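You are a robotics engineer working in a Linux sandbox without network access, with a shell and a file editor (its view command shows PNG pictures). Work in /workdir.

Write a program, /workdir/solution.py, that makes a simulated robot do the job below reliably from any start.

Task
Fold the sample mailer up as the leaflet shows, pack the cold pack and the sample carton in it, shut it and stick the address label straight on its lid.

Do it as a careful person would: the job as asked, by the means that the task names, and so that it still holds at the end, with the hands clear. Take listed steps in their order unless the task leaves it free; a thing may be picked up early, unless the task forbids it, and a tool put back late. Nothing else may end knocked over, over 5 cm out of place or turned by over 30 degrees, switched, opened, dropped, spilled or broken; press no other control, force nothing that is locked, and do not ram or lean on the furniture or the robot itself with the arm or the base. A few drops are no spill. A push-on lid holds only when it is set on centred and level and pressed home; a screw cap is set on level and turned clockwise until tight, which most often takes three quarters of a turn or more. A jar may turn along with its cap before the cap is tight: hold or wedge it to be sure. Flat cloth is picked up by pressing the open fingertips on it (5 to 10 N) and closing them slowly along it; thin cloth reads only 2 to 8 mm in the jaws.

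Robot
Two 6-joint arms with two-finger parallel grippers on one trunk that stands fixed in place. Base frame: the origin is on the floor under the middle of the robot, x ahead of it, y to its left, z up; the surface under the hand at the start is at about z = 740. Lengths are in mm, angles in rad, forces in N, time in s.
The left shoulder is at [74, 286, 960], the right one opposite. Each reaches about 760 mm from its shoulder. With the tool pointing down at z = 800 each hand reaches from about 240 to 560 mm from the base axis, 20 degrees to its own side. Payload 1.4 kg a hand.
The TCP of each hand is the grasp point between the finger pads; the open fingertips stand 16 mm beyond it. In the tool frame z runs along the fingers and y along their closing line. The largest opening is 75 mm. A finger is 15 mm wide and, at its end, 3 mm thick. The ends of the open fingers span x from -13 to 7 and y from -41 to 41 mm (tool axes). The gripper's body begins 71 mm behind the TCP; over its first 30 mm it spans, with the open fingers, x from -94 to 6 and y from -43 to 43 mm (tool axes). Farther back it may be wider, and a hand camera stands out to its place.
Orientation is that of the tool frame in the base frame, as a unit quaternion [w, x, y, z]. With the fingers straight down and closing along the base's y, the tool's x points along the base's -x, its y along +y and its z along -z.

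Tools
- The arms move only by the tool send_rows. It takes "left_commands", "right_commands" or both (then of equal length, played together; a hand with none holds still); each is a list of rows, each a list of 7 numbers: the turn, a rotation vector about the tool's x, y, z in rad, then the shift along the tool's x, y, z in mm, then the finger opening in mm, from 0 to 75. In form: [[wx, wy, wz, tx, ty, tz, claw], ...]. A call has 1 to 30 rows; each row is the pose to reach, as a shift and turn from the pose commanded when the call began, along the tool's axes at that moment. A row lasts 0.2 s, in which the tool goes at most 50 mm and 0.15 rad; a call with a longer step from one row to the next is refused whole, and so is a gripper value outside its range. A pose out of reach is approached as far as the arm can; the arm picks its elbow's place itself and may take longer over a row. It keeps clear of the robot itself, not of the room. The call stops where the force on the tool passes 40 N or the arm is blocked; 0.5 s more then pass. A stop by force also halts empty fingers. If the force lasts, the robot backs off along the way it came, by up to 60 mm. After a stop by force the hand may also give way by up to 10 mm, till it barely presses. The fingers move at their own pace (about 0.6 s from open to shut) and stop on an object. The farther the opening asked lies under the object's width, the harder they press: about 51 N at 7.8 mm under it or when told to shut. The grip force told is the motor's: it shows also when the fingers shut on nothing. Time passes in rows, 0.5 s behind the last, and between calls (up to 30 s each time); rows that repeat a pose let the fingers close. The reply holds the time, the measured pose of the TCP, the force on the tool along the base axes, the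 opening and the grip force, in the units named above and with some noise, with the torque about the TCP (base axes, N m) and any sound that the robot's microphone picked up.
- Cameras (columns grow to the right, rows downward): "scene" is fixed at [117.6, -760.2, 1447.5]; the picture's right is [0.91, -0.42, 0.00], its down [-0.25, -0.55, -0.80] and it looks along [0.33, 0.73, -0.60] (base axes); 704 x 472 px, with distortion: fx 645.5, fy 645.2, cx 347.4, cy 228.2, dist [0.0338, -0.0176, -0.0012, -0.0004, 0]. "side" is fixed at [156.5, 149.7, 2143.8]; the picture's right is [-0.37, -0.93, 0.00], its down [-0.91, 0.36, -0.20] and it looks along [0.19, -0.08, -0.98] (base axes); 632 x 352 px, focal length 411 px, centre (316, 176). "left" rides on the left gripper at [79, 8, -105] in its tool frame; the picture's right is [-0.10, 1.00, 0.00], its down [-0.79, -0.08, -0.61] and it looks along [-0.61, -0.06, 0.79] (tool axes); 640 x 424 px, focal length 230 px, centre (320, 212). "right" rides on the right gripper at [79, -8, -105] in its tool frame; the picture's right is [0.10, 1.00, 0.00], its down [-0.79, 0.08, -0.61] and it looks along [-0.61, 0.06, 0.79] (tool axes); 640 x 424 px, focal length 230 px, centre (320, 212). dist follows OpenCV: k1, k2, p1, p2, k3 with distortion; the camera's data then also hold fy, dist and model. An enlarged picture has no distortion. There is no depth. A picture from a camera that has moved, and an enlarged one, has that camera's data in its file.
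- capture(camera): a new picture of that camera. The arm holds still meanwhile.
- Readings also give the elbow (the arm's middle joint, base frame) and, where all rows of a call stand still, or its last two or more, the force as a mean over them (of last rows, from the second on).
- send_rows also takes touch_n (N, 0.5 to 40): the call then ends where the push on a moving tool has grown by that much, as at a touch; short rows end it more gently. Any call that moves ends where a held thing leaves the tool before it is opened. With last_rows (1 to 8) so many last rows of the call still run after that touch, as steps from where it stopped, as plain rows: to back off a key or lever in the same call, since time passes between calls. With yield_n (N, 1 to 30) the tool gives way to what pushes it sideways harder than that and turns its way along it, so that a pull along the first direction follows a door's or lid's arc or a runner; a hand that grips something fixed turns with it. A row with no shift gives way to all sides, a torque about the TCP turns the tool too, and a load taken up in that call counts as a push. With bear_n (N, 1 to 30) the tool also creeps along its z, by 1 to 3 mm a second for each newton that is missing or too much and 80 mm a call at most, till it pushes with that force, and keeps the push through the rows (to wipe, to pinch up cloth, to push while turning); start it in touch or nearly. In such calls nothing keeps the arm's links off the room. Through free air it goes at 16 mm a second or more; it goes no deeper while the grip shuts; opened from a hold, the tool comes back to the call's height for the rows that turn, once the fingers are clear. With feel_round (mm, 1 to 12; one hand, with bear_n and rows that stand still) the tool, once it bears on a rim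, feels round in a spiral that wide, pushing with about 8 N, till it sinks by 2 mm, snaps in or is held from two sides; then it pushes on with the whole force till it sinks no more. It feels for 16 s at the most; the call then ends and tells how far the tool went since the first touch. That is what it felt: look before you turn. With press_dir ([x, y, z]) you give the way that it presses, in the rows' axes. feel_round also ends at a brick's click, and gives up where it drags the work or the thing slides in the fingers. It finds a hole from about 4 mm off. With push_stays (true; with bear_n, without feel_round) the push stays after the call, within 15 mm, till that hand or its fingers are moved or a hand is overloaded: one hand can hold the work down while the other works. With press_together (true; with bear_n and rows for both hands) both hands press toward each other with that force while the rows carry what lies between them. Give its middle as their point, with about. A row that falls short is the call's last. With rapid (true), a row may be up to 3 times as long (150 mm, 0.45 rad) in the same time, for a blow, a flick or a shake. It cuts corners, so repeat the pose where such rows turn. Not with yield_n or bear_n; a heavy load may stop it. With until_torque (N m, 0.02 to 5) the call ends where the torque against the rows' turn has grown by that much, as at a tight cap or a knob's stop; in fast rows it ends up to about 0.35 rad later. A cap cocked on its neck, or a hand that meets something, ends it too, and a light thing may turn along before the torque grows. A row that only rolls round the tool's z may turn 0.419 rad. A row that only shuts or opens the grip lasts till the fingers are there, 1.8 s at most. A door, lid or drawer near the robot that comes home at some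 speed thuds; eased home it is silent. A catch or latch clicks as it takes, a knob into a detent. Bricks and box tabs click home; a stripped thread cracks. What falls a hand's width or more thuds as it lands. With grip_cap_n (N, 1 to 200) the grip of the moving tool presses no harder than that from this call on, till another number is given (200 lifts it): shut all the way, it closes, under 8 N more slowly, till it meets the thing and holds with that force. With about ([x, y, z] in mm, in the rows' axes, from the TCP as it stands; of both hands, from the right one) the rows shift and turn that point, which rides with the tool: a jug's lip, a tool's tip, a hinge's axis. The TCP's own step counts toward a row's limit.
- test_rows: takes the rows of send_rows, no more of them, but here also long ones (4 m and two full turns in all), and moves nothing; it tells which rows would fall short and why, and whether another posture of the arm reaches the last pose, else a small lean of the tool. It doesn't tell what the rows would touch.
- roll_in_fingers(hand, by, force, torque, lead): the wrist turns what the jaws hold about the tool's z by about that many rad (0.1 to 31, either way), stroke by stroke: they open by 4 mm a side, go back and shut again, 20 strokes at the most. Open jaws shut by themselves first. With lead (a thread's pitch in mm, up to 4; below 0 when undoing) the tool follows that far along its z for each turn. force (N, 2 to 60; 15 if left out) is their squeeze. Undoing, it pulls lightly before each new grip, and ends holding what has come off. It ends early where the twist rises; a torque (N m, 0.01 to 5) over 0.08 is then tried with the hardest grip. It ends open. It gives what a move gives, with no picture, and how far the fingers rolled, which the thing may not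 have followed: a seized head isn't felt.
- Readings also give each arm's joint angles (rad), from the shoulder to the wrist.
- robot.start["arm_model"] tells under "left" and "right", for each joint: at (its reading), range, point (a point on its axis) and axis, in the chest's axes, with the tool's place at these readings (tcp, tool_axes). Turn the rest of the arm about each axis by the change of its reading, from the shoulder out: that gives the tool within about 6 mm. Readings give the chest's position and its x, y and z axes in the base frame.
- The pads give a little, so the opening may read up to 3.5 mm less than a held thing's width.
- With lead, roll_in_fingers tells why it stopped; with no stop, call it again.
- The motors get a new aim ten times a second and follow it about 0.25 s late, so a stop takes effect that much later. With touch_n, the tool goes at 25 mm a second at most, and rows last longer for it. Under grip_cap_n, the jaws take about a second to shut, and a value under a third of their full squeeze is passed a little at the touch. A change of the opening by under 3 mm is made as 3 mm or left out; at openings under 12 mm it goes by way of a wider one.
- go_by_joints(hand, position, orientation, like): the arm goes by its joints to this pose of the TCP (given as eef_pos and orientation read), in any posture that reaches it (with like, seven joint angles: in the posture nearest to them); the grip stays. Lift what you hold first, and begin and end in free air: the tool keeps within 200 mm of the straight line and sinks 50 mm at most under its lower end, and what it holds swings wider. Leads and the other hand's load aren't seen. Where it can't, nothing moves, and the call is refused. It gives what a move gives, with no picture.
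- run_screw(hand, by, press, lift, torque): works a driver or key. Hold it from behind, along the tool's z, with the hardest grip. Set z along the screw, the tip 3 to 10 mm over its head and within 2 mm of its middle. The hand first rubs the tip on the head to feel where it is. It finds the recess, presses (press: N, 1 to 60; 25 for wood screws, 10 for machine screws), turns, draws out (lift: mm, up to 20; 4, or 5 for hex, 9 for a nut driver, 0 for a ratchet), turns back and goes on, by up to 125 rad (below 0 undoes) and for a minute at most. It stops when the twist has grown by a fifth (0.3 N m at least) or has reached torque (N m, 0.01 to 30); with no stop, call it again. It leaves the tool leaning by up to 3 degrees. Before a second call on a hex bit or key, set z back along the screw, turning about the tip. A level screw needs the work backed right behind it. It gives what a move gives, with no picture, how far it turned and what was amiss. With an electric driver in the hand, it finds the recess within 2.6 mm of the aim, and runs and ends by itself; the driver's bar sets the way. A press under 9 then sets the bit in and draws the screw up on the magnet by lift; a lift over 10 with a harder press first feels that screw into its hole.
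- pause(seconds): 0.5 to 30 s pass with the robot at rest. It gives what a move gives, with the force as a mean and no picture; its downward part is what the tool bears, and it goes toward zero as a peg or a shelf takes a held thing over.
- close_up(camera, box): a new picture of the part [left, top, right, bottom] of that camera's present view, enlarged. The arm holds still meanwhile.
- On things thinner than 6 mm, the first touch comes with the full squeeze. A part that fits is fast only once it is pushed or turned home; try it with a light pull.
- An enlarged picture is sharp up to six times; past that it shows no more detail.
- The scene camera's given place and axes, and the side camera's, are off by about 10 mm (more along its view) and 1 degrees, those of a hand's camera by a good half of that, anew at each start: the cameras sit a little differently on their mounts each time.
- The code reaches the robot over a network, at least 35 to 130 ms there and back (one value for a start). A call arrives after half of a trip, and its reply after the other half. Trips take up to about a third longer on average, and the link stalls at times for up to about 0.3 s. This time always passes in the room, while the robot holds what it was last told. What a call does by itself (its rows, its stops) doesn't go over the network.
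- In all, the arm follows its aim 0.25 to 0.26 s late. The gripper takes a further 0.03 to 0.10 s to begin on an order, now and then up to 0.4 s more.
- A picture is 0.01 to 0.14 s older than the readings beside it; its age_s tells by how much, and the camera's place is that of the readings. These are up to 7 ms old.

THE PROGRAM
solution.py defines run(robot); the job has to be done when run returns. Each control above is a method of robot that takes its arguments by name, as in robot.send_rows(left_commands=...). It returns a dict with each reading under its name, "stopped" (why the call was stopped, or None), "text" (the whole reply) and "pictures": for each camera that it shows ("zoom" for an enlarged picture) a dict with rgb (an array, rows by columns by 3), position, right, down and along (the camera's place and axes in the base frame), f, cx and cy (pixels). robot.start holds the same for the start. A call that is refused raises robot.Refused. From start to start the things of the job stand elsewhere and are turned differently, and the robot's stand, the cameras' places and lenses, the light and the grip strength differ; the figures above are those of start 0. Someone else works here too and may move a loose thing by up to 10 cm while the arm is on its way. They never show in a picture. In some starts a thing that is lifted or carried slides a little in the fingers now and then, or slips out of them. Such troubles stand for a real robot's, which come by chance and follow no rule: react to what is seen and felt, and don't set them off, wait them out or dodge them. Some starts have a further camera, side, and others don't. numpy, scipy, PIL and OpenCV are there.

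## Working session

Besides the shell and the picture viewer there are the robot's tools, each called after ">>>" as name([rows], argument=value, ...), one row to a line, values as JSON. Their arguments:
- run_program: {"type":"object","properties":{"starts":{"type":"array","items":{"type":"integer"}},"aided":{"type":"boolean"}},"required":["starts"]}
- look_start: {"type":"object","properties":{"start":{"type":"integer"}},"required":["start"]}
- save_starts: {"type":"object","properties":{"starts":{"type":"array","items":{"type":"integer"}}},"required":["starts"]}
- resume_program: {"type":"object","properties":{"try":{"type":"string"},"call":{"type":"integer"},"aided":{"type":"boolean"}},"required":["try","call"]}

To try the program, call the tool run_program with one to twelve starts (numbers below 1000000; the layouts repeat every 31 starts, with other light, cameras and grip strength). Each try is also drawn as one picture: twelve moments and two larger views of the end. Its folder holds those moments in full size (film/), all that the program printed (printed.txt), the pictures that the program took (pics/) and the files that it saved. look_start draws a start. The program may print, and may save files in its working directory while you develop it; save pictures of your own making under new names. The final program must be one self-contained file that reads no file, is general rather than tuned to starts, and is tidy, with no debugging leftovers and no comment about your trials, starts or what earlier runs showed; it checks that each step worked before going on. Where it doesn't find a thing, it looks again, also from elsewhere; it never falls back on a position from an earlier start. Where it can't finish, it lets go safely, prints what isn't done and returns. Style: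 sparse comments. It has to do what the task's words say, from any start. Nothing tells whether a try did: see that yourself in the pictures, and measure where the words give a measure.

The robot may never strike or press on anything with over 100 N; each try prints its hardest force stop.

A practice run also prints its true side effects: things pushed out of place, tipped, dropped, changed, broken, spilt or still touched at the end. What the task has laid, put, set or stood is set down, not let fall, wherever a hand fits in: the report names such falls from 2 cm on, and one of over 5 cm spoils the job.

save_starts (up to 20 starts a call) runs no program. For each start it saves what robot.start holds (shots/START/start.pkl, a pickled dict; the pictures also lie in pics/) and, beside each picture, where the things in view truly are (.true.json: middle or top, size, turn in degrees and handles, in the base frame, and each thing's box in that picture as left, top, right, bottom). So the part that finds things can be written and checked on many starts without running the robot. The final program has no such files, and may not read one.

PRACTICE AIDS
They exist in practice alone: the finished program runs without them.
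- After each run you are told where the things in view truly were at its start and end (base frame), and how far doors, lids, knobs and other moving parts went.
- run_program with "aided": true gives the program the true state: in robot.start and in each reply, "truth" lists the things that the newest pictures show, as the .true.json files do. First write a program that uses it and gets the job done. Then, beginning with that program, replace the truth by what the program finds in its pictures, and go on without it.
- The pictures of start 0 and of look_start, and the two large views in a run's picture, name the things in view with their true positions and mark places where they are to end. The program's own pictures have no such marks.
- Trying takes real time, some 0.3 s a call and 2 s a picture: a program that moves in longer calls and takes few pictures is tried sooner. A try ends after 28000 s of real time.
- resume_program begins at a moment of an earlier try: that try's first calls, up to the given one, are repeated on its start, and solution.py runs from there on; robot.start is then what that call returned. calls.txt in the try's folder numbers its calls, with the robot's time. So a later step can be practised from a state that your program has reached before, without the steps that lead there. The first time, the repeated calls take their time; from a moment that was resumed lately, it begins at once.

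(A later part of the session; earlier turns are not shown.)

```bash
cd /workdir; cat src/h_setup.py src/m_run.py
```

```text
# ---------------------------------------------------------------- making ready

LABEL, GOODS = "address label", ("cold pack", "sample carton")


def calibrate(b, count):
    """Measures arms and cameras on the blank where it lies; tells whether it has lain still meanwhile."""
    b.survey.moved(b.M)
    b.survey.add_fixed()
    for hand in HANDS:
        b.survey.tour(hand, count, b.solids(hand))
        b.travel(hand, park(hand))
    b.survey.add_fixed()
    if not b.survey.solve():
        return False
    b.M = b.survey.blank()
    return True


def views_of_table(b):
    views = [b.rig.look(name) for name in b.rig.mounts]
    for hand in HANDS:
        b.travel(hand, aimed((300, 130 * SIDE[hand], 910), -75 * SIDE[hand], 10), 60)
        views.append(b.rig.look(hand))
        b.travel(hand, park(hand))
    return views


@insisting("the flat mailer could not be found")
def find_mailer(b):
    b.M = search_blank(b.rig.lenses.values() if b.M is None else views_of_table(b))[1]
    return calibrate(b, 6)


def note(b, name, T):
    _, length, width, height = THINGS[name]
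    place = flat(*T[:2, 3], wrap(yaw_of(T) + 90, 180) - 90)
    b.things[name] = raised(place, height)
    if name == LABEL:
        b.room.blocks["feeder"] = Block(place @ shift(0, 61, 0), (60, 59), height)
        b.room.overhang = [solid(b.things[name], (-47, -24, -3), (47, 22, 3))]
        b.room.under = solid(b.things[name], (-47, -24, -height), (47, 22, 0))
    else:
        b.room.blocks[name] = Block(place, (length / 2, width / 2), 2 * height)


def likely_places(b, hand, name, views):
    """Where to look for a thing: where it was last seen, round that, where other pictures show it, then all over."""
    if name in b.things:
        last = b.things[name][:2, 3]
        yield from (last + out * unit(last - shoulder(hand)[:2]) for out in (0, -80, 80))
        b.travel(hand, park(hand))
        views = [b.rig.look(camera) for camera in b.rig.mounts]
    yield from (T[:2, 3] for T in (sighting(view, name) for view in views) if T is not None)
    yield from (vec(x, y * SIDE[hand]) for y in (330, 500, 160, 0) for x in (300, 450, 600))


def find(b, name, views=()):
    """Finds a loose thing and measures its pose from close by."""
    hand = "right" if name == LABEL else "left"
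    for place in likely_places(b, hand, name, views):
        for _ in range(3):
            above = overlook(b.solids(hand), hand, vec(*place, TABLE + THINGS[name][3]), 110)
            if above is None:
                break
            b.travel(hand, above, 60)
            T = sighting(b.rig.look(hand), name)
            if T is None:
                break
            if np.linalg.norm(T[:2, 3] - place) < 45:
                return note(b, name, T)
            place = T[:2, 3]
    raise Trouble(f"the {name} could not be found")


def survey_room(b):
    for hand in HANDS:
        b.rig.jump(hand, park(hand))
    find_mailer(b)
    views = views_of_table(b)
    clear, edge = find_leaflet(views)
    if clear > 0.15:
        b.room.blocks["leaflet"] = Block(edge @ shift(150, 0, 0), (150, 240), 260)
    clear, edge = find_table_edge(views)
    if clear > 0.1:
        b.room.edge = edge
    find(b, LABEL, views)
    b.travel("right", park("right"))
    for name in GOODS:
        find(b, name, views)


def rate_site(room, poses, mailer, M):
    """About 1 where the joints, the arms and the mailer all have ample room with the mailer at M, under 0 where not."""
    joints = (min(margin(hand, M @ T) for hand, T, _ in poses) - 0.05) / 0.25
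    if joints < 0:
        return joints - 2
    arms = np.vstack([body(hand, inverse(hand, M @ T), hull(claw)) for hand, T, claw in poses])
    fixed = room.overhang + [block.solid() for name, block in room.blocks.items() if name not in GOODS]
    rates = np.minimum(1, [joints, distances(arms, fixed) / 28, distances(arms, TRUNK) / 25,
                           distances(mailer, fixed + [room.under]) / 18 + 0.2, room.inland(tf(M, (0, -85, 0))[:2]) / 20])
    return rates.min() + rates.mean() / 3 - abs(yaw_of(M) + 90) / 200


def slid(mailer, before, after):
    return np.vstack([tf(between(before, after, s), mailer) for s in (0.33, 0.67, 1)])


def note_swept(b):
    """Notes what hands and mailer will sweep over near the table."""
    swept = []
    for (poses, mailer), before, site in zip(b.stages, b.sites[:1] + b.sites, b.sites):
        swept += [slid(mailer, before, site)] + [tf(site @ T, hull(claw)) for _, T, claw in poses]
    b.swept = np.vstack([points[points[:, 2] < TABLE + 32] for points in swept])


def best_site(rate):
    """The place that is rated highest, and its rating: a coarse search, then a climb from the best few."""
    grid = [flat(x, y, yaw) for x in range(350, 441, 30) for y in range(-60, 221, 40) for yaw in (-100, -90, -80)]
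    tops = sorted(((rate(M), M) for M in grid), key=lambda option: -option[0])[:3]
    for size in (1, 1, 0.5, 0.5):
        steps = size * np.vstack([np.eye(3), -np.eye(3)]) * (15, 20, 6)
        tops = [best([(score, M)] + [(rate(P), P) for P in (flat(*(*M[:2, 3], yaw_of(M)) + step) for step in steps)]) for score, M in tops]
    return best(tops)


def choose_sites(b):
    """Finds the best place for each stage of the job."""
    b.stages = Rehearsal([raise_walls, fold_ears, roll_sides, reach_inside, fold_flaps, shut_lid]).stages

    def rate(k, before, M):
        return rate_site(b.room, b.stages[k][0], slid(b.stages[k][1], before, M), M) - apart(before, M)[0] / 1500

    b.sites = 2 * [best_site(lambda M: min(rate(0, M, M), rate(1, M, M)) + 0.2 * np.clip(rate(2, M, M), 0, 1))[1]]
    for k in range(2, len(b.stages)):
        here = b.sites[-1]
        b.sites.append(best([(rate(k, here, here) + 0.1, here), best_site(lambda M: rate(k, here, M))])[1])
    note_swept(b)


GRIP = tool((3, 0, -6), 0, 29)


def grasp(b, T, solids):
    """How easy the better grasp of a thing at T is, and the thing's pose turned to suit it."""
    turned = [T @ pose(rz(flip)) for flip in (0, 180)]
    return best((ease("left", [P @ GRIP, raised(P @ GRIP, 60)], solids, hull(75, 24)), P) for P in turned)


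def free_spot(b, name):
    """The best move of a thing, in a straight line over the table, to where it is out of the way and easy to grasp."""
    T, block = b.things[name], b.room.blocks[name]
    rim = np.pad(edge_points([rectangle(-1, 1, -1, 1) * block.half], 10)[0], ((0, 0), (0, 1)))
    others = [beside for key, beside in b.room.blocks.items() if key != name]
    blank, options = mailer_points(b.M, b.angles), []
    for x in range(280, 640, 20):
        for y in np.arange(max(520, *(b.things[good][1, 3] for good in GOODS)), 180, -20):
            move = shift(x - T[0, 3], y - T[1, 3], 0)
            way = [Block(between(block.place, move @ block.place, s), block.half, 0) for s in np.linspace(0.2, 1, 9)]
            rims = np.array([tf(step.place, rim) for step in way])
            passing = min(*(beside.beside(rims).min() for beside in others), *(step.beside(blank).min() for step in way))
            room = min(beside.beside(rims[-1]).min() for beside in others)
            if b.room.inland(rims[-1, :, :2]).min() > 15:
                options.append((200 * min(0.6, grasp(b, move @ T, b.room.solids(name))[0]) + 6 * min(passing, 15) + 2 * min(room, 40)
                                + 5 * min(way[-1].beside(b.swept).min(), 30) - np.linalg.norm(move[:3, 3]) / 8, move))
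    return best(options)[1]


def slide(b, name, move):
    """Slides a thing over the table with the fingertips on its top."""
    top = b.things[name][:3, 3] + THINGS[name][3] * UP
    poses = [reaching("left", top + s * move[:3, 3], 0) for s in np.linspace(0, 1, 5)]
    push = (0.35 * unit(move[:3, 3]) - UP) * (12 if name == "cold pack" else 6)
    b.travel("left", raised(poses[0], 45), 0)
    b.rig.follow("left", [to(raised(poses[0], 10), 15, hold=2)], free=True)
    b.rig.follow("left", [to(poses[0], 4), to(force=push * UP, hold=1), *[to(P, 8, push) for P in poses[1:]],
                          to(force=-2 * UP), to(), to(raised(poses[-1], 40), 15)])
    note(b, name, move @ b.things[name])
    find(b, name)


def well_placed(b, name):
    return b.room.blocks[name].beside(b.swept).min() > 14 and grasp(b, b.things[name], b.room.solids(name))[0] > 0.25


def clear_goods(b):
    """Slides the goods out of the way of the folding, and to where the hand can take them."""
    for name in 3 * sorted(GOODS, key=lambda good: -b.things[good][1, 3]):
        if not well_placed(b, name):
            move = free_spot(b, name)
            if np.linalg.norm(move[:3, 3]) > 12:
                slide(b, name, move)


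@insisting("the flat mailer was lost from sight")
def locate_blank(b, hand):
    above = overlook(b.solids(hand), hand, tf(b.M, (0, 30, 0)))
    b.travel(hand, park(hand) if above is None else above, 60)
    view = b.rig.look(hand)
    found = find_blank(view, b.M)
    b.M = levelled(view.pose @ found[0]) if found else search_blank(views_of_table(b))[1]
    return found is not None


def drag(b, hand, poses):
    """Draws the fingertip along the table, pulling as hard as that takes."""
    for A, B in zip(poses, poses[1:]):
        way = unit((B - A)[:3, 3])
        for _ in range(4):
            b.rig.follow(hand, [to(B, 9, b.pull * way - 2.5 * UP)])
            b.pull = np.clip(b.pull + 0.8 * b.rig.shortfall(hand) @ way, 0.5, 8)
            if (B - b.rig.tip(hand))[:3, 3] @ way < (2 if B is poses[-1] else 8):
                break


def push_blank(b):
    """Makes the first stroke of the best way to the site."""
    for seat, side, path in plan_strokes(b.room, b.M, b.sites[1]):
        hand, poses = stroke_poses(b.room, b.M, seat, side, path)
        if hand:
            break
    else:
        raise Trouble("the flat mailer cannot be pushed into place")
    b.travel(other(hand), park(other(hand)))
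    b.travel(hand, poses[0], 0)
    b.rig.follow(hand, [to(raised(poses[1], 14), 20), to(poses[1], 5)], free=True)
    b.M = b.M @ flat(*path[-1, :2], np.degrees(path[-1, 2]), 0)
    b.rig.follow(hand, [to(force=-3.5 * UP)])
    drag(b, hand, poses[1:])
    clear = shift(*8 * b.M[:3, :2] @ side) @ poses[-1]
    b.rig.follow(hand, [to(clear, 8), to(raised(clear, 60), 20)])
    locate_blank(b, hand)


def on_site(b, within):
    distance, turn = apart(b.M, b.sites[1])
    return distance < within and 160 * turn < within


def push_to_site(b):
    locate_blank(b, "left")
    for within in range(10, 40, 2):
        if not on_site(b, within):
            push_blank(b)
    b.sites[0] = b.M


@insisting("the flat mailer does not come into place", 4)
def place_blank(b):
    clear_goods(b)
    push_to_site(b)
    if not on_site(b, 45):
        return False
    note_swept(b)
    for name in GOODS:
        find(b, name)
    clear_goods(b)
    b.travel("left", park("left"))
    return calibrate(b, 2) and on_site(b, 50)


# ---------------------------------------------------------------- the job

STEPS = [
    ("finding the things", survey_room),
    ("choosing where to work", choose_sites),
    ("laying the blank out", place_blank),
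    ("raising the front and back walls", raise_walls),
    ("folding the ears in", fold_ears),
    ("rolling the side walls in", roll_sides),
    ("packing", pack_goods),
    ("folding the lid's flaps", fold_flaps),
    ("shutting the lid", shut_lid),
    ("sticking the label on", stick_label),
]


def withdraw(b):
    """Lets go of what the hands hold and takes them clear."""
    if b.rig.arms["left"].claw == 0 and b.gap("left") > 40:
        put_down(b)
    for hand in HANDS:
        if b.rig.arms[hand].force.any() or b.pinches(hand):
            b.let_go(hand, 40, 60)
    for hand in HANDS:
        b.travel(hand, park(hand), 75)


def run(robot):
    b, todo = Bench(robot), list(STEPS)
    try:
        while todo:
            todo[0][1](b)
            todo.pop(0)
    except (Trouble, robot.Refused) as trouble:
        print(f"Stopped: {trouble}. Not done: {'; '.join(name for name, _ in todo)}.")
    try:
        withdraw(b)
    except (Trouble, robot.Refused) as trouble:
        print(f"The hands are not parked: {trouble}.")
```

```bash
cd /workdir; cat src/i_fold.py
```

```text
# ---------------------------------------------------------------- folding

LIFTED = "left back ear"
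BLANK_HOLD = tool((-40, 80, CARD), 42, 31)
FLOOR_HOLD = tool((-58, -25, CARD), 20, 40, -30)


def ear_grip(front=0.0, back=0.0):
    """The left hand's grip on the back ear, with the creases before it at these angles."""
    return hinged(-59, front) @ frame(LIFTED, {LIFTED: 32, "back": back}) @ tool((-99, 92, CARD / 2), -5, 90, 90)


def lift_ear(b):
    """Walks the ear up by its edge, so that a finger fits under it."""
    def edge(angle, out, up=0):
        return raised(tool(spot(LIFTED, {LIFTED: angle}, -140.4 - out, 84, 0), 0, 8, 90), up)

    def inward(angle):
        return 6 * frame(LIFTED, {LIFTED: angle})[:3, 0]

    down = -2.5 * UP
    b.approach("left", 0, edge(0, 16, 50), to(edge(0, 16, 15), 20), to(edge(0, 16, -1), 5), to(force=down))
    b.do("left", [to(edge(0, 2, -1), 4, down + (2.5, 0, 0)), to(force=down + (4.5, 0, 0)), to(force=inward(0) + down / 2, hold=1),
                  to(force=inward(0)), *[to(edge(k, 2), 3, inward(k)) for k in (9, 18, 27, 36, 45)],
                  to(edge(45, 8), 8), to(edge(45, 22), 10), to(edge(22, 28, 20), 20)], braced=True)
    b.bent(LIFTED, 24)


@insisting("the back ear could not be gripped", 4)
def take_ear(b, hand="left"):
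    if b.angles[LIFTED] < 12:
        if not b.held():
            b.hold("right", BLANK_HOLD, 18)
        lift_ear(b)
        b.look([hand], LIFTED)
    grip = ear_grip()
    wide = shift(*12 * grip[:3, 1] * np.sign(grip[2, 1])) @ grip
    b.approach("left", 34, shift(-62, 0, 25) @ wide, to(shift(-58, 0, 0) @ wide, 10), to(wide, 8))
    b.do("left", [to(grip, 4, claw=0, hold=3)])
    if b.pinches("left"):
        b.angles[LIFTED] = 32
        b.lift_off("right")
        return True
    b.let_go("left", 34, 60)
    b.look(["left"], LIFTED)
    return False


@insisting("the front wall does not stay up")
def crease_front(b):
    """Holds the front wall down and swings the rest of the blank up about its crease."""
    def lifted(k):
        return ear_grip(front=k), rx(k), (b.moment("front", k) + 40 * np.cos(np.radians(k))) / 151 * UP

    if not b.pinches("left"):
        b.let_go("left", 34, 60)
        take_ear(b)
    b.hold("right", tool((-20, -88, CARD), 30, 32, -30), 12)
    b.sweep("left", [[lifted(k) for k in ks] for ks in ((10, 20, 30), (40, 50, 60), (70, 78))], 12)
    b.bent("front", 78)
    b.do("left", [to(ear_grip(front=k), 15) for k in (68, 58, 48, 38)])
    held = b.goal("right")
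    b.do("right", b.eased("right") + [to(hinged(-59, -15) @ backed(held, 20), 8), to(raised(backed(held, 60), 30), 20)])
    b.do("left", [to(ear_grip(front=k), 12) for k in (28, 18, 8, 0)])
    b.look(["right"], "front")
    return b.angles["front"] > 22


@insisting("the back wall does not lift")
def lever_back(b):
    """Levers the back wall up by its ear, so that a finger fits under it."""
    def levered(k):
        return ear_grip(back=k), rx(k), 0.8 * b.moment("back", k) / 34 * UP

    if not b.pinches("left"):
        take_ear(b)
    b.hold("right", FLOOR_HOLD, 18)
    b.sweep("left", [[levered(15), levered(30)], [levered(44)]], 3)
    b.bent("back", 44)
    rest = ear_grip(back=b.angles["back"])
    b.do("left", [to(rest, 4), to(claw=24, hold=2), to(backed(rest, 50), 10)], braced=True)
    b.angles[LIFTED] = 17
    b.look(["left"], "back", LIFTED)
    return b.angles["back"] > 10


def back_push(b, angle, drag=None):
    """The stage of a sweep that has the back wall at this angle."""
    y, slope = np.interp(angle, (55, 114), (122, 118)), np.interp(angle, (35, 48, 90, 114, 158), (24, 19, 19, 25, 37))
    drag = np.interp(angle, (45, 80, 124, 140, 158), (0, 0.3, 0.35, 0.3, 0.15)) if drag is None else drag
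    force = (b.moment("back", angle) + 35 * np.cos(np.radians(angle)) + 56 * max(0, angle - 135)) / (y - 59)
    return against("back" if y < 122 else "lid", {"back": angle}, -66, y, 5, 90 - slope, 90), rx(angle), force * vec(0, -drag, 1)


def behind_back(b, angle):
    return shift(0, 15, 0) @ back_push(b, angle - 4)[0]


def release_back(b, angle):
    """Lets the back wall spring back from this angle."""
    b.bent("back", angle + 2)
    clear = behind_back(b, b.angles["back"] - 6)
    easing = [back_push(b, k, 0.2) for k in np.arange(angle - 13, b.angles["back"], -14)]
    b.do("left", [to(T, 10, R @ push) for T, R, push in easing]
         + [to(clear, 8), to(shift(-120, 0, 0) @ clear, 20), to(shift(-140, 0, 60) @ clear, 30)], braced=True)
    b.lift_off("right", 70)
    b.look(HANDS, "back", "lid", "left back ear", "right back ear")


@insisting("the back wall does not come up")
def raise_back(b):
    """Slips a finger under the back wall and bends that over until the lid nears the holding hand."""
    def under(x, z):
        return tool((x, 122, z), 5, 63, 90)

    if not b.rig.arms["right"].force.any():
        b.hold("right", FLOOR_HOLD, 18)
    b.approach("left", 0, under(-175, 30), to(under(-150, 4), 10), to(under(-115, 4), 8))
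    b.do("left", [to(under(-85, 4), 6, (1, 0, 0.3)), to(under(-64, 7), 5, (1.5, 0, 1))])
    b.sweep("left", [[back_push(b, k) for k in ks] for ks in ((35,), (45, 55), (68, 80), (92, 104), (114,), (114,))])
    release_back(b, 114)
    return b.angles["back"] > 42


@insisting("the back wall does not stay up")
def crease_back(b):
    """Bends the back wall on and keeps it there until it takes a set, with the mailer held beside the lid's way."""
    fetch(b, 18)
    rest = min(75, b.angles["back"])
    start = behind_back(b, rest)
    b.hold("right", tool((-184, 0, CARD), 45, 18, 45), 25)
    b.approach("left", 0, shift(-120, 0, 0) @ start, to(start, 12))
    b.sweep("left", [[back_push(b, k) for k in ks] for ks in ((rest + 5, (rest + 90) / 2, 85), (100, 112), (124, 134), (142, 147), (151,), (151,))])
    b.rig.wait(30)
    b.bent("back", 168)
    release_back(b, 151)
    return b.angles["back"] > 78


def front_grip(angle):
    return hinged(-59, 90 - angle) @ tool((-42, -59, 33), 0, 36)


@insisting("the front wall could not be gripped")
def take_front(b, hand):
    """Grips the front wall, stands it upright and holds the mailer down by it."""
    grip = front_grip(max(68, b.angles["front"]))
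    around = pose(grip[:3, :3], spot("front", b.angles, -42, -93, CARD))
    around = around @ shift(0, -np.interp(b.angles["front"], (45, 75), (17, 0)) * np.sign(around[1, 1]), 0)
    b.approach(hand, 38, backed(around, 80), to(backed(around, 40), 15), to(around, 8))
    b.do(hand, [to(grip, 4, -4 * UP, claw=0, hold=4)])
    if b.pinches(hand):
        b.do(hand, [to(front_grip(90.5), 4, -6 * UP, hold=2)])
        b.angles["front"] = 90
        return True
    b.let_go(hand, 38)
    b.look([hand], "front")
    return False


def pull_to_site(b):
    front, grip = b.angles["front"], front_grip(80)
    hand = best((ease(h, [M @ for_hand(h, grip) for M in (b.M, b.sites[b.stage])], b.room.solids(), hull(38)) + 0.1 * SIDE[h], h) for h in HANDS)[1]
    take_front(b, hand)
    b.shove(hand, 6)
    b.do(hand, [to(front_grip(max(68, front)), 4, -3 * UP)])
    b.let_go(hand, 38)
    b.angles["front"] = front
    b.look(HANDS, "front")


def fetch(b, within):
    """Brings an open mailer that no hand holds to its site, if it lies farther off than this."""
    if not b.fetching and b.angles["lid"] < 45 and b.off_site(within):
        b.fetching = True
        try:
            push_to_site(b) if b.angles["front"] < 15 else pull_to_site(b)
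        finally:
            b.fetching = False


def raise_walls(b):
    b.hold("right", BLANK_HOLD, 18)
    b.look(["left"])
    lift_ear(b)
    take_ear(b)
    b.move_on("left", take_ear, 0)
    crease_front(b)
    lever_back(b)
    raise_back(b)
    b.next_stage()
    crease_back(b)
    take_front(b, "left")
    b.look(["right"], "front")


@insisting("an ear does not stay in")
def fold_ear(b, hand, wall):
    """Presses an ear flat against its wall, twice, so that it springs back to a right angle."""
    ear, model = f"{hand} {wall} ear", f"left {wall} ear"
    end = 172 if wall == "back" else 166

    def pushed(k, share=1.0):
        angles = {**b.angles, model: k}
        if wall == "back":
            y, attitude = np.interp(k, (90, 140), (72, 66)), (np.interp(k, (0, 90, 165), (0, 30, 45)), 55, 75)
        else:
            y, attitude = -76, (np.interp(k, (0, 90, 165), (-10, 15, 6)), 45, 85)
        return against(model, angles, -127, y, *attitude), frame(model, angles)[:3, :3], share * b.moment(ear, k) / 42 * vec(0.2, 0, 1)

    start = pushed(min(0, b.angles[ear]) - 22)[0]
    b.approach(hand, 0, raised(backed(start, 60), 30), to(backed(start, 40), 20), to(start, 10))
    strokes = (0, 20, 40), (60, 80, 100), (120, 140), (155, end), (end, 145, 130, 145, 160, end), (end,)
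    b.sweep(hand, [[pushed(k) for k in ks] for ks in strokes], 8)
    back = [pushed(*stage) for stage in ((145, 0.4), (120, 0.2), (95, 0), (70, 0))]
    b.do(hand, [to(T, 12, R @ push) for T, R, push in back] + [to(raised(backed(back[-1][0], 50), 30), 20)], braced=True)
    b.bent(ear, end - 4)
    if wall == "back":
        b.angles["back"] = min(b.angles["back"], 70)
    b.look([hand], ear)
    return b.angles[ear] > 78


@insisting("the back wall leans out too far")
def stand_back(b, hand):
    """Draws the back wall upright again by its ear, which turns in a light grip."""
    def grip(angle):
        return tool(spot(LIFTED, {"back": angle, LIFTED: 90}, -122, 76), 0, 0, 90, 40)

    start = grip(b.angles["back"])
    b.approach(hand, 32, backed(start, 95), to(backed(start, 45), 15), to(start, 7, hold=1))
    b.do(hand, [to(claw=0, hold=8)], grip_cap_n=8)
    if b.pinches(hand):
        b.do(hand, [to(grip(k), 3, rx(k) @ vec(0, -0.9, 0.4) * (k - 55) / 6, hold=2 * (k == 91)) for k in (77, 84, 91) if k > b.angles["back"]], braced=True)
        b.angles["back"] = 86
    b.let_go(hand, 32, 95)
    b.look([hand], f"{hand} back ear")
    return b.angles["back"] > 79


def fold_ears(b):
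    """Each hand folds the ears on its side while the other one holds the front wall."""
    for hand in ("right", "left"):
        b.move_on(other(hand), take_front)
        for wall in ("back", "front"):
            fold_ear(b, hand, wall)
        if hand == "right":
            take_front(b, "right")
            b.let_go("left", 38)
            b.look(["left"])


def wall_grip(z, gap=9.4, tilt=0):
    """The hand astride a side wall, its outer finger on the outer face."""
    return tool((gap / 2 - 89.8, -12, z), 0, tilt, 90, 19)


@insisting("a side wall could not be gripped")
def take_wall(b, hand):
    b.approach(hand, 30, backed(wall_grip(18), 80), to(wall_grip(18), 8))
    b.do(hand, [to(claw=0, hold=4), to(force=-10 * UP, hold=1)])
    if b.pinches(hand):
        return True
    b.let_go(hand)
    b.look([hand])
    return False


def seat_tabs(b, hand):
    """Draws the inner wall down in a light grip until its tabs click into the floor."""
    for grip, push in ((7, 14), (7, 14), (10, 19), (12, 22)):
        b.do(hand, [to(claw=0, hold=7)], grip_cap_n=grip)
        b.do(hand, [to(wall_grip(12), 2, -0.85 * push * UP, hold=1), to(wall_grip(6), 2, -push * UP, hold=2)])
        if "click" in b.rig.heard:
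            break
        b.do(hand, [to(force=-3 * UP), to(claw=17, hold=3), to(wall_grip(22), 4, hold=1)], grip_cap_n=200)
        b.do(hand, [to(claw=0, hold=5)])
    b.do(hand, [to(force=-10 * UP, claw=0, hold=4)], grip_cap_n=200)
    return "click" in b.rig.heard


def press_top(b, hand):
    b.hold(hand, tool((-82.5, -2, 67), 0, 0, 0, 12), 25)
    b.lift_off(hand)


@insisting("a side wall does not lock")
def roll_side(b, hand):
    """Raises the outer wall, rolls the inner one in over the ears and keeps hold of both."""
    outer, top, inner = (f"{hand} {part}" for part in ("outer", "top", "inner"))

    def pushed(up, over, tilt, gap=0, s=25, pull=0.0):
        angles = {"left outer": up, "left top": over / 2, "left inner": over / 2}
        place = ("left inner", angles, -158.1 - s, -12)
        T = against(*place, 0, tilt, 90, 19) if up + over < 190 else tool(spot(*place, 0), 0, tilt, 90, 19)
        force = max(b.moment(top, over / 2) / (s + 3), b.moment(outer, up) / (s + 3 + 63 * np.cos(np.radians(over))) if over < 30 else 0)
        return shift(*-gap / 2 * T[:3, 1] * np.sign(T[0, 1])) @ T, frame("left inner", angles)[:3, :3], force * vec(-pull, 0, 1)

    if b.angles["back"] < (84 if hand == "left" else 76):
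        stand_back(b, hand)
    holder, under = other(hand), tool((-195, -12, 6), 0, 46, 90, 19)
    held = b.goal(holder)
    b.travel(hand, b.place(hand, shift(-40, 0, 45) @ under), 0)
    b.do(holder, [to(force=-4 * UP), to(about((-88, 0, 0), ry(-8)) @ held, 5, hold=1)])
    b.do(hand, [to(shift(-38, 0, 0) @ under, 12), to(under, 8)], free=True)
    b.do(holder, [to(held, 5), to(force=-12 * UP, hold=1)])
    b.angles[outer] = 6
    b.look([], outer)
    b.sweep(hand, [[pushed(20, 3, 46, s=40), pushed(35, 6, 45, s=40), pushed(50, 14, 45, s=30)], [pushed(65, 24, 44), pushed(80, 40, 40)]], 8)
    T, R, push = pushed(80, 40, 40, 44)
    b.do(hand, [to(between(b.goal(hand), T, i / 4), 8, R @ push, claw=11 * i) for i in (1, 2, 3, 4)])
    b.sweep(hand, [[pushed(88, 62, 34, 44, pull=0.2), pushed(90, 90, 26, 44, pull=0.3)], [pushed(90, 110, 20, 44, 28, 0.2), pushed(90, 128, 14, 44, 32)]], 7)
    b.do(hand, [to(wall_grip(28, 44, 6), 4, -3 * UP), to(wall_grip(18, 44), 4, -2 * UP, hold=1)])
    b.rig.heard = ""
    for _ in range(3):
        if b.do(hand, [to(wall_grip(18, gap), 3, claw=gap) for gap in (36, 28, 20) if gap < b.gap(hand)] + [to(wall_grip(18), 3, claw=0, hold=4)]):
            break
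    b.angles.update({outer: 90, top: 86, inner: 94, f"{hand} front ear": 90, f"{hand} back ear": 90})
    if seat_tabs(b, hand):
        return True
    b.let_go(hand, 44, 100)
    b.look([hand], outer, top, inner)
    if b.angles[outer] < 80:
        return False
    press_top(b, hand)
    take_wall(b, hand)
    return True


def roll_sides(b):
    roll_side(b, "left")
    b.let_go("right", 38)
    b.look(["right"], "right front ear", "right back ear")
    b.move_on("left", take_wall)
    roll_side(b, "right")
    b.let_go("right")
    b.move_on("left", take_wall)
    b.let_go("left")
    b.look(HANDS, "lid")
    for hand in HANDS:
        press_top(b, hand)
        b.lookout(hand)
    b.look(HANDS, "lid", "left outer", "right outer")
    if min(b.angles[wall] for wall in ("front", "back", "left outer", "right outer")) < 80:
        raise Trouble("the walls have sprung open")
```

```bash
cd /workdir; cat src/j_pack.py src/k_shut.py src/l_label.py
```

```text
# ---------------------------------------------------------------- packing

def sight_near(b, camera, name, near):
    view = b.rig.zoom(camera, tf(near, 1.9 * corners_of(name)))
    return view and sighting(view, name, near)


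def holds(b, name):
    return abs(b.gap("left") - THINGS[name][2] + 1) < 5


def pick(b, name):
    """Takes a thing by its long sides; tells whether that has worked."""
    find(b, name)
    easy, T = grasp(b, b.things[name], b.solids("left", name))
    if easy < 0:
        slide(b, name, free_spot(b, name))
        return False
    b.travel("left", raised(T @ GRIP, 40), 75)
    b.rig.settle("left")
    seen = sight_near(b, "left", name, T)
    if seen is None or np.linalg.norm((seen - T)[:3, 3]) > 15:
        return False
    T = T @ flat(*(inv(T) @ seen)[:2, 3], wrap(yaw_of(inv(T) @ seen), 180), 0)
    b.rig.follow("left", [to(T @ GRIP, 8, hold=1)], free=True)
    b.rig.settle("left")
    b.rig.follow("left", [to(claw=0, hold=7)], grip_cap_n=8)
    if holds(b, name):
        b.rig.follow("left", [to(raised(T @ GRIP, 12), 6)], free=True)
        del b.room.blocks[name]
        return True
    b.rig.follow("left", [to(claw=75, hold=3), to(raised(T @ GRIP, 50), 12)])
    return False


def berth(name, packed):
    """Where in the mailer a thing is to lie: along its depth, beside what is in it or else on top of that."""
    _, length, width, height = THINGS[name]
    for x in (36, -31, -42, 42):
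        place = flat(x, 2, 90, CARD + height)
        if Block(place, (length / 2, width / 2), 0).beside(packed).min(initial=99) > 6:
            return place
    return flat(np.clip(packed[:, 0].mean(), -30, 30), 2, 90, packed[:, 2].max() + height)


def laying(place, y=0, z=0):
    """The hand's pose with a thing over its place in the mailer, leaning clear of the side wall."""
    x = place[0, 3]
    return shift(0, y, z) @ about((x - 26 * np.sign(x), 0, place[2, 3] - 9), ry(-np.sign(x) * max(0, abs(x) - 22) * 0.8)) @ place @ GRIP


def reach_inside(b):
    for x in (36, -31):
        for z in (0, 90):
            b.travel("left", b.M @ laying(flat(x, 2, 90, 12), 0, z), 60)


def lying_inside(b, name, place):
    """Points round the thing's top, in the mailer's frame, if it lies in there; else None."""
    b.approach("left", 75, tool((9, -25, 135), 0), to())
    plane = b.M @ shift(0, 0, place[2, 3])
    view = b.rig.zoom("left", tf(plane, 1.9 * corners_of(name)))
    seen = sighting(view, name, plane)
    if seen is None:
        grid = table_grid(-76, 77, -54, 55, 2, 25).reshape(-1, 3)
        patch = grid[sample(view.mask(THINGS[name][0]), view.project(tf(b.M, grid))) > 0.5]
        return patch if len(patch) > 200 else None
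    rim = tf(inv(b.M) @ seen, edge_points([corners_of(name)[1::2]])[0])
    if abs(rim[:, 0]).max() < 83 and abs(rim[:, 1]).max() < 63:
        return rim
    b.things[name] = seen
    return None


def put_down(b):
    """Lowers what the left hand holds until it meets something, and lets go of it."""
    T = b.rig.arms["left"].goal
    b.rig.follow("left", [to(raised(T, TABLE + 3 - T[2, 3]), 5, hold=2)], touch_n=12)
    b.rig.follow("left", [to(claw=75, hold=3), to(raised(b.rig.tip("left"), 50), 12)], grip_cap_n=200)


def slid_back(b, name):
    """How far the thing in the hand sticks out toward the camera, beyond where it was taken."""
    colour, length, _, height = THINGS[name]
    view, grid = b.rig.look("left"), table_grid(-length / 2 - 28, -length / 2 - 3, -12, 12, 1, -height)
    shown = sample(view.mask(colour), view.project(tf(b.rig.tip("left") @ inv(GRIP), grid))).mean(0) > 0.6
    return 3 + len(shown) - shown.argmax() if shown.any() else 0


def bring_over(b, name, place):
    """Carries the thing in the hand to over its place; tells whether it and the mailer are both there."""
    load = tf(inv(GRIP), corners_of(name))
    for last in (False, False, True):
        there = b.carry("left", b.M @ laying(place, -4, 96 - place[2, 3]), load)
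        if not holds(b, name):
            return False
        if there and (last or b.lies_still()):
            return True
        b.look(["right"])
        if b.off_site(45):
            return False
    return False


def pack(b, name, packed):
    """Lays a thing in the mailer; gives the points round its top."""
    place = berth(name, packed)
    for _ in range(6):
        fetch(b, 35)
        if not pick(b, name):
            continue
        taken = b.rig.arms["left"].goal
        if bring_over(b, name, place):
            y = 2 + slid_back(b, name)
            if b.do("left", [to(laying(place, y, 90 - place[2, 3]), 8), to(laying(place, y, 24), 8)], free=True):
                b.rig.settle("left", 1.5)
                b.do("left", [to(laying(place, y), 4), to(force=-3 * UP), to(laying(place, y + 4), 3, -2 * UP, hold=1), to()])
            b.do("left", [to(claw=THINGS[name][2] + 5, hold=3), to(laying(place, 2, 34), 8), to(laying(place, -12, 94), 20)], grip_cap_n=200)
        elif holds(b, name):
            b.carry("left", taken, tf(inv(GRIP), corners_of(name)))
            put_down(b)
            continue
        rim = lying_inside(b, name, place)
        if rim is not None:
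            return rim
    raise Trouble(f"the {name} could not be packed")


def pack_goods(b):
    packed = np.zeros((0, 3))
    for name in GOODS:
        packed = np.vstack([packed, pack(b, name, packed)])


# ---------------------------------------------------------------- shutting the lid

@insisting("the lid could not be gripped")
def hold_lid(b):
    grip = frame("lid", b.angles) @ inv(frame("lid", {"back": 90})) @ tool((-62, 59, 122), 0, 70)
    b.approach("right", 40, backed(grip, 95), to(grip, 12, hold=1))
    b.do("right", [to(claw=0, hold=4)])
    held = b.pinches("right")
    if not held:
        b.let_go("right", 40, 95)
    b.look(["left"], "lid")
    return held


def flap_leg(b, crease, angle):
    """The leg that brings a flap of the lid to this angle with one finger, the other one behind the lid."""
    model = crease.replace("right", "left")
    angles, gap = {**b.angles, model: angle}, np.interp(angle, (80, 115, 140, 172), (75, 52, 38, 8))
    x, y, tilt, lever = (-48, 278.8, 64, 42) if crease == "tuck" else (-114.7, 174, 70, 38)
    T = tool(spot(model, angles, x, y, 0), np.interp(angle, (40, 140), (20, 0)), tilt)
    T = T @ shift(0, gap / 2 + np.interp(angle, (0, 60, 120), (7, 3, 0)), 0)
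    return to(T, 9, frame(model, angles)[:3, 2] * b.moment(crease, angle) / lever * np.interp(angle, (115, 140), (1, 0)), claw=gap)


FLAP_STAGES = (0, 20, 40, 60, 70, 80, 90, 102, 115, 128, 140, 156)


def fold_flap(b, hand, crease):
    """Bends a flap toward the lid and keeps both between the fingers; a wing is pressed flat."""
    end = 122 if crease == "tuck" else 172
    start = flap_leg(b, crease, min(-28, b.angles[crease] - 20))[0]
    b.approach(hand, 75, backed(start, 50), to(start, 15))
    b.do(hand, [flap_leg(b, crease, k) for k in FLAP_STAGES if k < end - 5], braced=True)
    T, _, push, claw, _ = flap_leg(b, crease, end)
    b.do(hand, [to(T, 5, push, claw if crease == "tuck" else 0, hold=4)])
    b.angles[crease] = end


def release_flap(b, hand, crease):
    """Lets the flap spring back slowly, so that it keeps its set."""
    end, rest = b.angles[crease], 0.557 * b.angles[crease]
    legs = [flap_leg(b, crease, k) for k in FLAP_STAGES[::-1] if rest - 30 < k < end - 5]
    b.do(hand, [to(T, 6, claw=claw, hold=1) for T, _, _, claw, _ in legs] + [to(backed(legs[-1][0], 55), 20)])
    b.angles[crease] = rest


@insisting("the lid's flaps do not stay in")
def fold_flaps(b):
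    """Folds the wings square. The tuck flap is left wider, for its spring is what keeps the lid shut."""
    fresh = b.angles["right wing"] < 35
    if fresh:
        hold_lid(b)
    else:
        fold_flap(b, "right", "right wing")
    if b.angles["tuck"] < 52:
        fold_flap(b, "left", "tuck")
        release_flap(b, "left", "tuck")
        b.look(["left"], "tuck", "lid")
    fold_flap(b, "left", "left wing")
    if fresh:
        b.let_go("right", 40, 95)
        b.look([])
        fold_flap(b, "right", "right wing")
    b.look([])
    for hand in HANDS:
        release_flap(b, hand, hand + " wing")
    b.look(HANDS, "lid", "tuck", "left wing", "right wing")
    return min(b.angles["left wing"], b.angles["right wing"]) > 76 and b.angles["tuck"] > 50


@insisting("the lid does not shut")
def shut_lid(b):
    """Lowers the lid with its tuck flap pinched inward, so that this passes behind the front wall."""
    def normal(angle):
        return frame("lid", {"back": 90, "lid": angle})[:3, 2]

    def on_lid(angle, radius, gap, force, lean=0):
        T = tool(spot("lid", {"back": 90, "lid": angle}, -22, 122.2 + radius, 0), 0, 14, 0, lean)
        return to(T @ shift(0, -gap / 2, 0), 7, force * normal(angle), claw=gap)

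    def astride(angle, tuck, force, more=0):
        angles = {"back": 90, "lid": angle, "tuck": tuck}
        span = spot("lid", angles, -22, 200, 0) - spot("tuck", angles, -22, 271, 0)
        return on_lid(angle, 77.8, min(75, np.linalg.norm(span) + more), force, np.degrees(np.arctan2(span[2], span[1])))

    def touch():
        _, y, z = tf(b.tip("left"), (0, b.gap("left") / 2, 0))
        return np.degrees(np.arctan2(59 - y, z - 65.5)), np.hypot(59 - y, z - 65.5)

    b.hold("right", tool((-86, -25, 66), 0, 45, 90), 12)
    start = on_lid(min(0, b.angles["lid"]) - 8, 100, 75, 0)[0]
    b.approach("left", 75, backed(start, 50), to(start, 12))
    b.do("left", [on_lid(k, 100, 75, force) for k, force in ((0, 1), *((k, 2.5) for k in range(10, 71, 10)), (55, 1), (35, 0))], braced=True)
    rest = min(80, b.angles["tuck"])
    over = astride(42, rest, 0, 16)
    b.do("left", [to(backed(over[0], 25), 12, claw=over[3]), over], free=True)
    b.rig.settle("left")
    b.do("left", [astride(48, rest, 0.6, 8)], braced=True)
    b.do("left", [astride(48, k, 0.3) for k in (80, 95, 110, 122)] + [astride(48, 122, 0.3, -5)[:4] + (3,)], braced=True, grip_cap_n=10)
    (angle, radius), grip = touch(), b.tip("left")
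    b.do("left", [to(about((0, 59, 64.5), rx(k - angle)) @ grip, 6, 4 * (k - 40) / radius * normal(k)) for k in np.linspace(angle, 70, 4)], braced=True)
    (angle, radius), lean = touch(), np.degrees(np.arcsin(b.tip("left")[2, 1]))
    b.do("left", [on_lid(angle, radius, b.gap("left") + 8, 2.2, lean - 8), on_lid(angle + 1, radius, 52, 2.6, 12), on_lid(angle + 3, radius, 70, 3, 4)], braced=True, grip_cap_n=200)
    b.do("left", [on_lid(83, radius, 75, 5, 2), on_lid(90, radius, 75, 6), to(force=-10 * UP, hold=2)], braced=True)
    b.angles.update({"lid": 88, "tuck": 90, "left wing": 90, "right wing": 90})
    for hand in HANDS:
        b.lift_off(hand)
    b.lookout("right")
    b.hold("left", tool((-22, -42, 66), 0, 14), 22)
    b.lift_off("left")
    b.look(HANDS, "lid")
    return b.angles["lid"] > 85


# ---------------------------------------------------------------- the label

LABEL_PLACE = shift(15, 0, 65.5)


def label_grip(hand, heading):
    """The hand's pose in the frame of the label that it holds by the near edge."""
    return for_hand(hand, tool((0, -9, 0), heading, 90, 90))


def peeling(hand, heading, slope):
    """The hand's pose for taking the label, in the frame of the label on its feeder."""
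    return shift(0, 3, 0) @ about((0, -9, 0), rx(-slope)) @ label_grip(hand, heading)


def tilted_label(slope, height=0):
    """The label's pose in the mailer's frame, with its far edge over its place on the lid."""
    return raised(LABEL_PLACE, height) @ about((0, 22, 0), rx(-slope))


def plan_label(b, M, hands=HANDS):
    """How easily the label goes from its feeder to the lid at M; the hand, its heading, and its slopes at both ends."""
    solids, options = TRUNK + [TABLETOP] + mailer_solids(M, b.angles), []
    for hand in hands:
        for heading in range(30, 111, 10):
            taking = best((ease(hand, [backed(b.things[LABEL] @ peeling(hand, heading, slope), d) for d in (0, 45)], solids, hull(40, 48))
                           - abs(slope - 20) / 120, slope) for slope in range(15, 46, 5))
            laying = best((ease(hand, [M @ tilted_label(slope, z) @ label_grip(hand, heading) for z in (30, -6)], solids, hull(12, 48))
                           - abs(slope - 31) / 200, slope) for slope in (28, 31, 34))
            options.append((min(taking[0], laying[0]) + taking[0] / 10 - abs(heading - 80) / 500, hand, heading, taking[1], laying[1]))
    return best(options)


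def pushed_on(b, hand, length):
    """Where the shut mailer gets when the hand pushes its own end of the front wall on by this length."""
    return b.M @ shift(0, length, 0) @ about((-62 * SIDE[hand], -60, 0), rz(-0.35 * length * SIDE[hand]))


def turn_mailer(b):
    """Turns the shut mailer toward the hand that is to lay the label, if that makes it easier."""
    options = [(min(0.7, plan_label(b, b.M)[0] + 0.05), None, 0)]
    for hand in HANDS:
        for length in (25, 45, 65):
            M = pushed_on(b, hand, length)
            if distances(mailer_points(M, b.angles), b.room.solids()) > 25:
                options.append((min(0.75, plan_label(b, M, [hand])[0]) - length / 600, hand, length))
    _, hand, length = best(options)
    if hand:
        start = tool((-62, -82, 35), 0, 35)
        b.approach(hand, 0, raised(start, 55), to(start, 10))
        b.do(hand, [to(shift(0, 18 + length, 0) @ start, 5, (0, 1, 0), hold=1), to(start, 12), to(raised(start, 55), 20)])
        b.M = pushed_on(b, hand, length)
        b.look(HANDS)


def peel_label(b, hand, heading, slope):
    """Takes the label off its feeder by the free edge."""
    T, grip = b.things[LABEL], peeling(hand, heading, slope)
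    b.travel(other(hand), park(other(hand)))
    b.travel(hand, backed(T @ grip, 45), 40)
    b.rig.follow(hand, [to(T @ grip, 8, hold=1)], free=True)
    b.rig.settle(hand, 1.5)
    b.rig.follow(hand, [to(claw=20, hold=1), to(claw=0, hold=6)], grip_cap_n=10)
    b.rig.follow(hand, [to(T @ shift(0, -back, up) @ grip, step) for back, up, step in ((1, 8, 3), (6, 25, 5), (18, 50, 8))])


def label_seen(b, hand, expected):
    """The label's pose in the frame of the one expected, as this hand's camera sees it, else None."""
    for headings in ((15, 30, 0, 45), (-30, -15, -45)):
        b.lookout(hand, headings)
        seen = sight_near(b, hand, LABEL, expected)
        if seen is not None:
            return flat(*(inv(expected) @ seen)[:2, 3], wrap(yaw_of(inv(expected) @ seen), 180), 0)
    return None


def press_label(b, hand, y, claw):
    """Sets the fingertips down on the label, to the left and right of its middle."""
    poses = [tool(tf(LABEL_PLACE, (0, y, 0.5)) * (SIDE[hand], 1, 1), 0, 0, roll, lean) for roll in (90, -90) for lean in (0, -10, -20, -30)]
    solids = b.solids(hand)
    T = best((ease(hand, [b.place(hand, raised(T, z)) for z in (0, 40)], solids, hull(claw, 40)) - k / 200, T) for k, T in enumerate(poses))[1]
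    b.travel(hand, b.place(hand, raised(T, 30)), claw)
    b.do(hand, [to(raised(T, 8), 8, hold=1)], free=True)
    b.rig.settle(hand, 2)
    b.do(hand, [to(T, 2), to(force=-4 * UP, hold=1), to(force=-8 * UP, hold=2)])


@insisting("the label did not come onto the lid")
def lay_label(b):
    find(b, LABEL)
    _, hand, heading, taking, laying = plan_label(b, b.M)
    peel_label(b, hand, heading, taking)
    grip = label_grip(hand, heading)
    for _ in range(3):
        if b.carry(hand, b.M @ tilted_label(laying, 30) @ grip, tf(inv(grip), corners_of(LABEL))) and b.lies_still():
            break
        b.rig.follow(hand, [to(raised(b.rig.arms[hand].goal, 30), 12)], free=True)
        b.look([other(hand)])
    b.rig.follow(hand, [to(b.M @ tilted_label(laying, 12) @ grip, 8, hold=1)], free=True)
    off = label_seen(b, other(hand), b.rig.tip(hand) @ inv(grip))
    if off is None:
        b.rig.follow(hand, [to(b.M @ tilted_label(laying, 50) @ grip, 12, claw=40)], grip_cap_n=200)
        return False
    touching = b.M @ tilted_label(laying) @ inv(off) @ grip
    b.rig.follow(hand, [to(raised(touching, 7), 3, hold=1)])
    b.rig.settle(hand, 1.5)
    b.rig.follow(hand, [to(touching, 2), to(force=-UP, hold=1)])
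    opened, away = shift(*6 * b.M[:3, :3] @ tilted_label(laying)[:3, 2]) @ touching, -b.M[:3, 1]
    lowered = shift(*4 * away - 10 * UP) @ opened
    b.rig.follow(hand, [to(opened, 3, claw=12, hold=3), to(lowered, 2, -UP, hold=2)], grip_cap_n=200)
    press_label(b, other(hand), 13, 44)
    b.rig.follow(hand, [to(shift(*30 * away) @ lowered, 2, hold=1), to(shift(*36 * away + 40 * UP) @ lowered, 8)])
    b.lift_off(other(hand))
    b.travel(hand, park(hand))
    for y, claw in ((0, 0), (-12, 64), (12, 64)):
        press_label(b, other(hand), y, claw)
        b.lift_off(other(hand))
    return True


def stick_label(b):
    for _ in range(2):
        turn_mailer(b)
    lay_label(b)
    b.look(HANDS, "lid")
    off = label_seen(b, "left", b.M @ LABEL_PLACE)
    if off is None or abs(yaw_of(off)) > 6:
        raise Trouble("the label does not lie straight on the lid")
```

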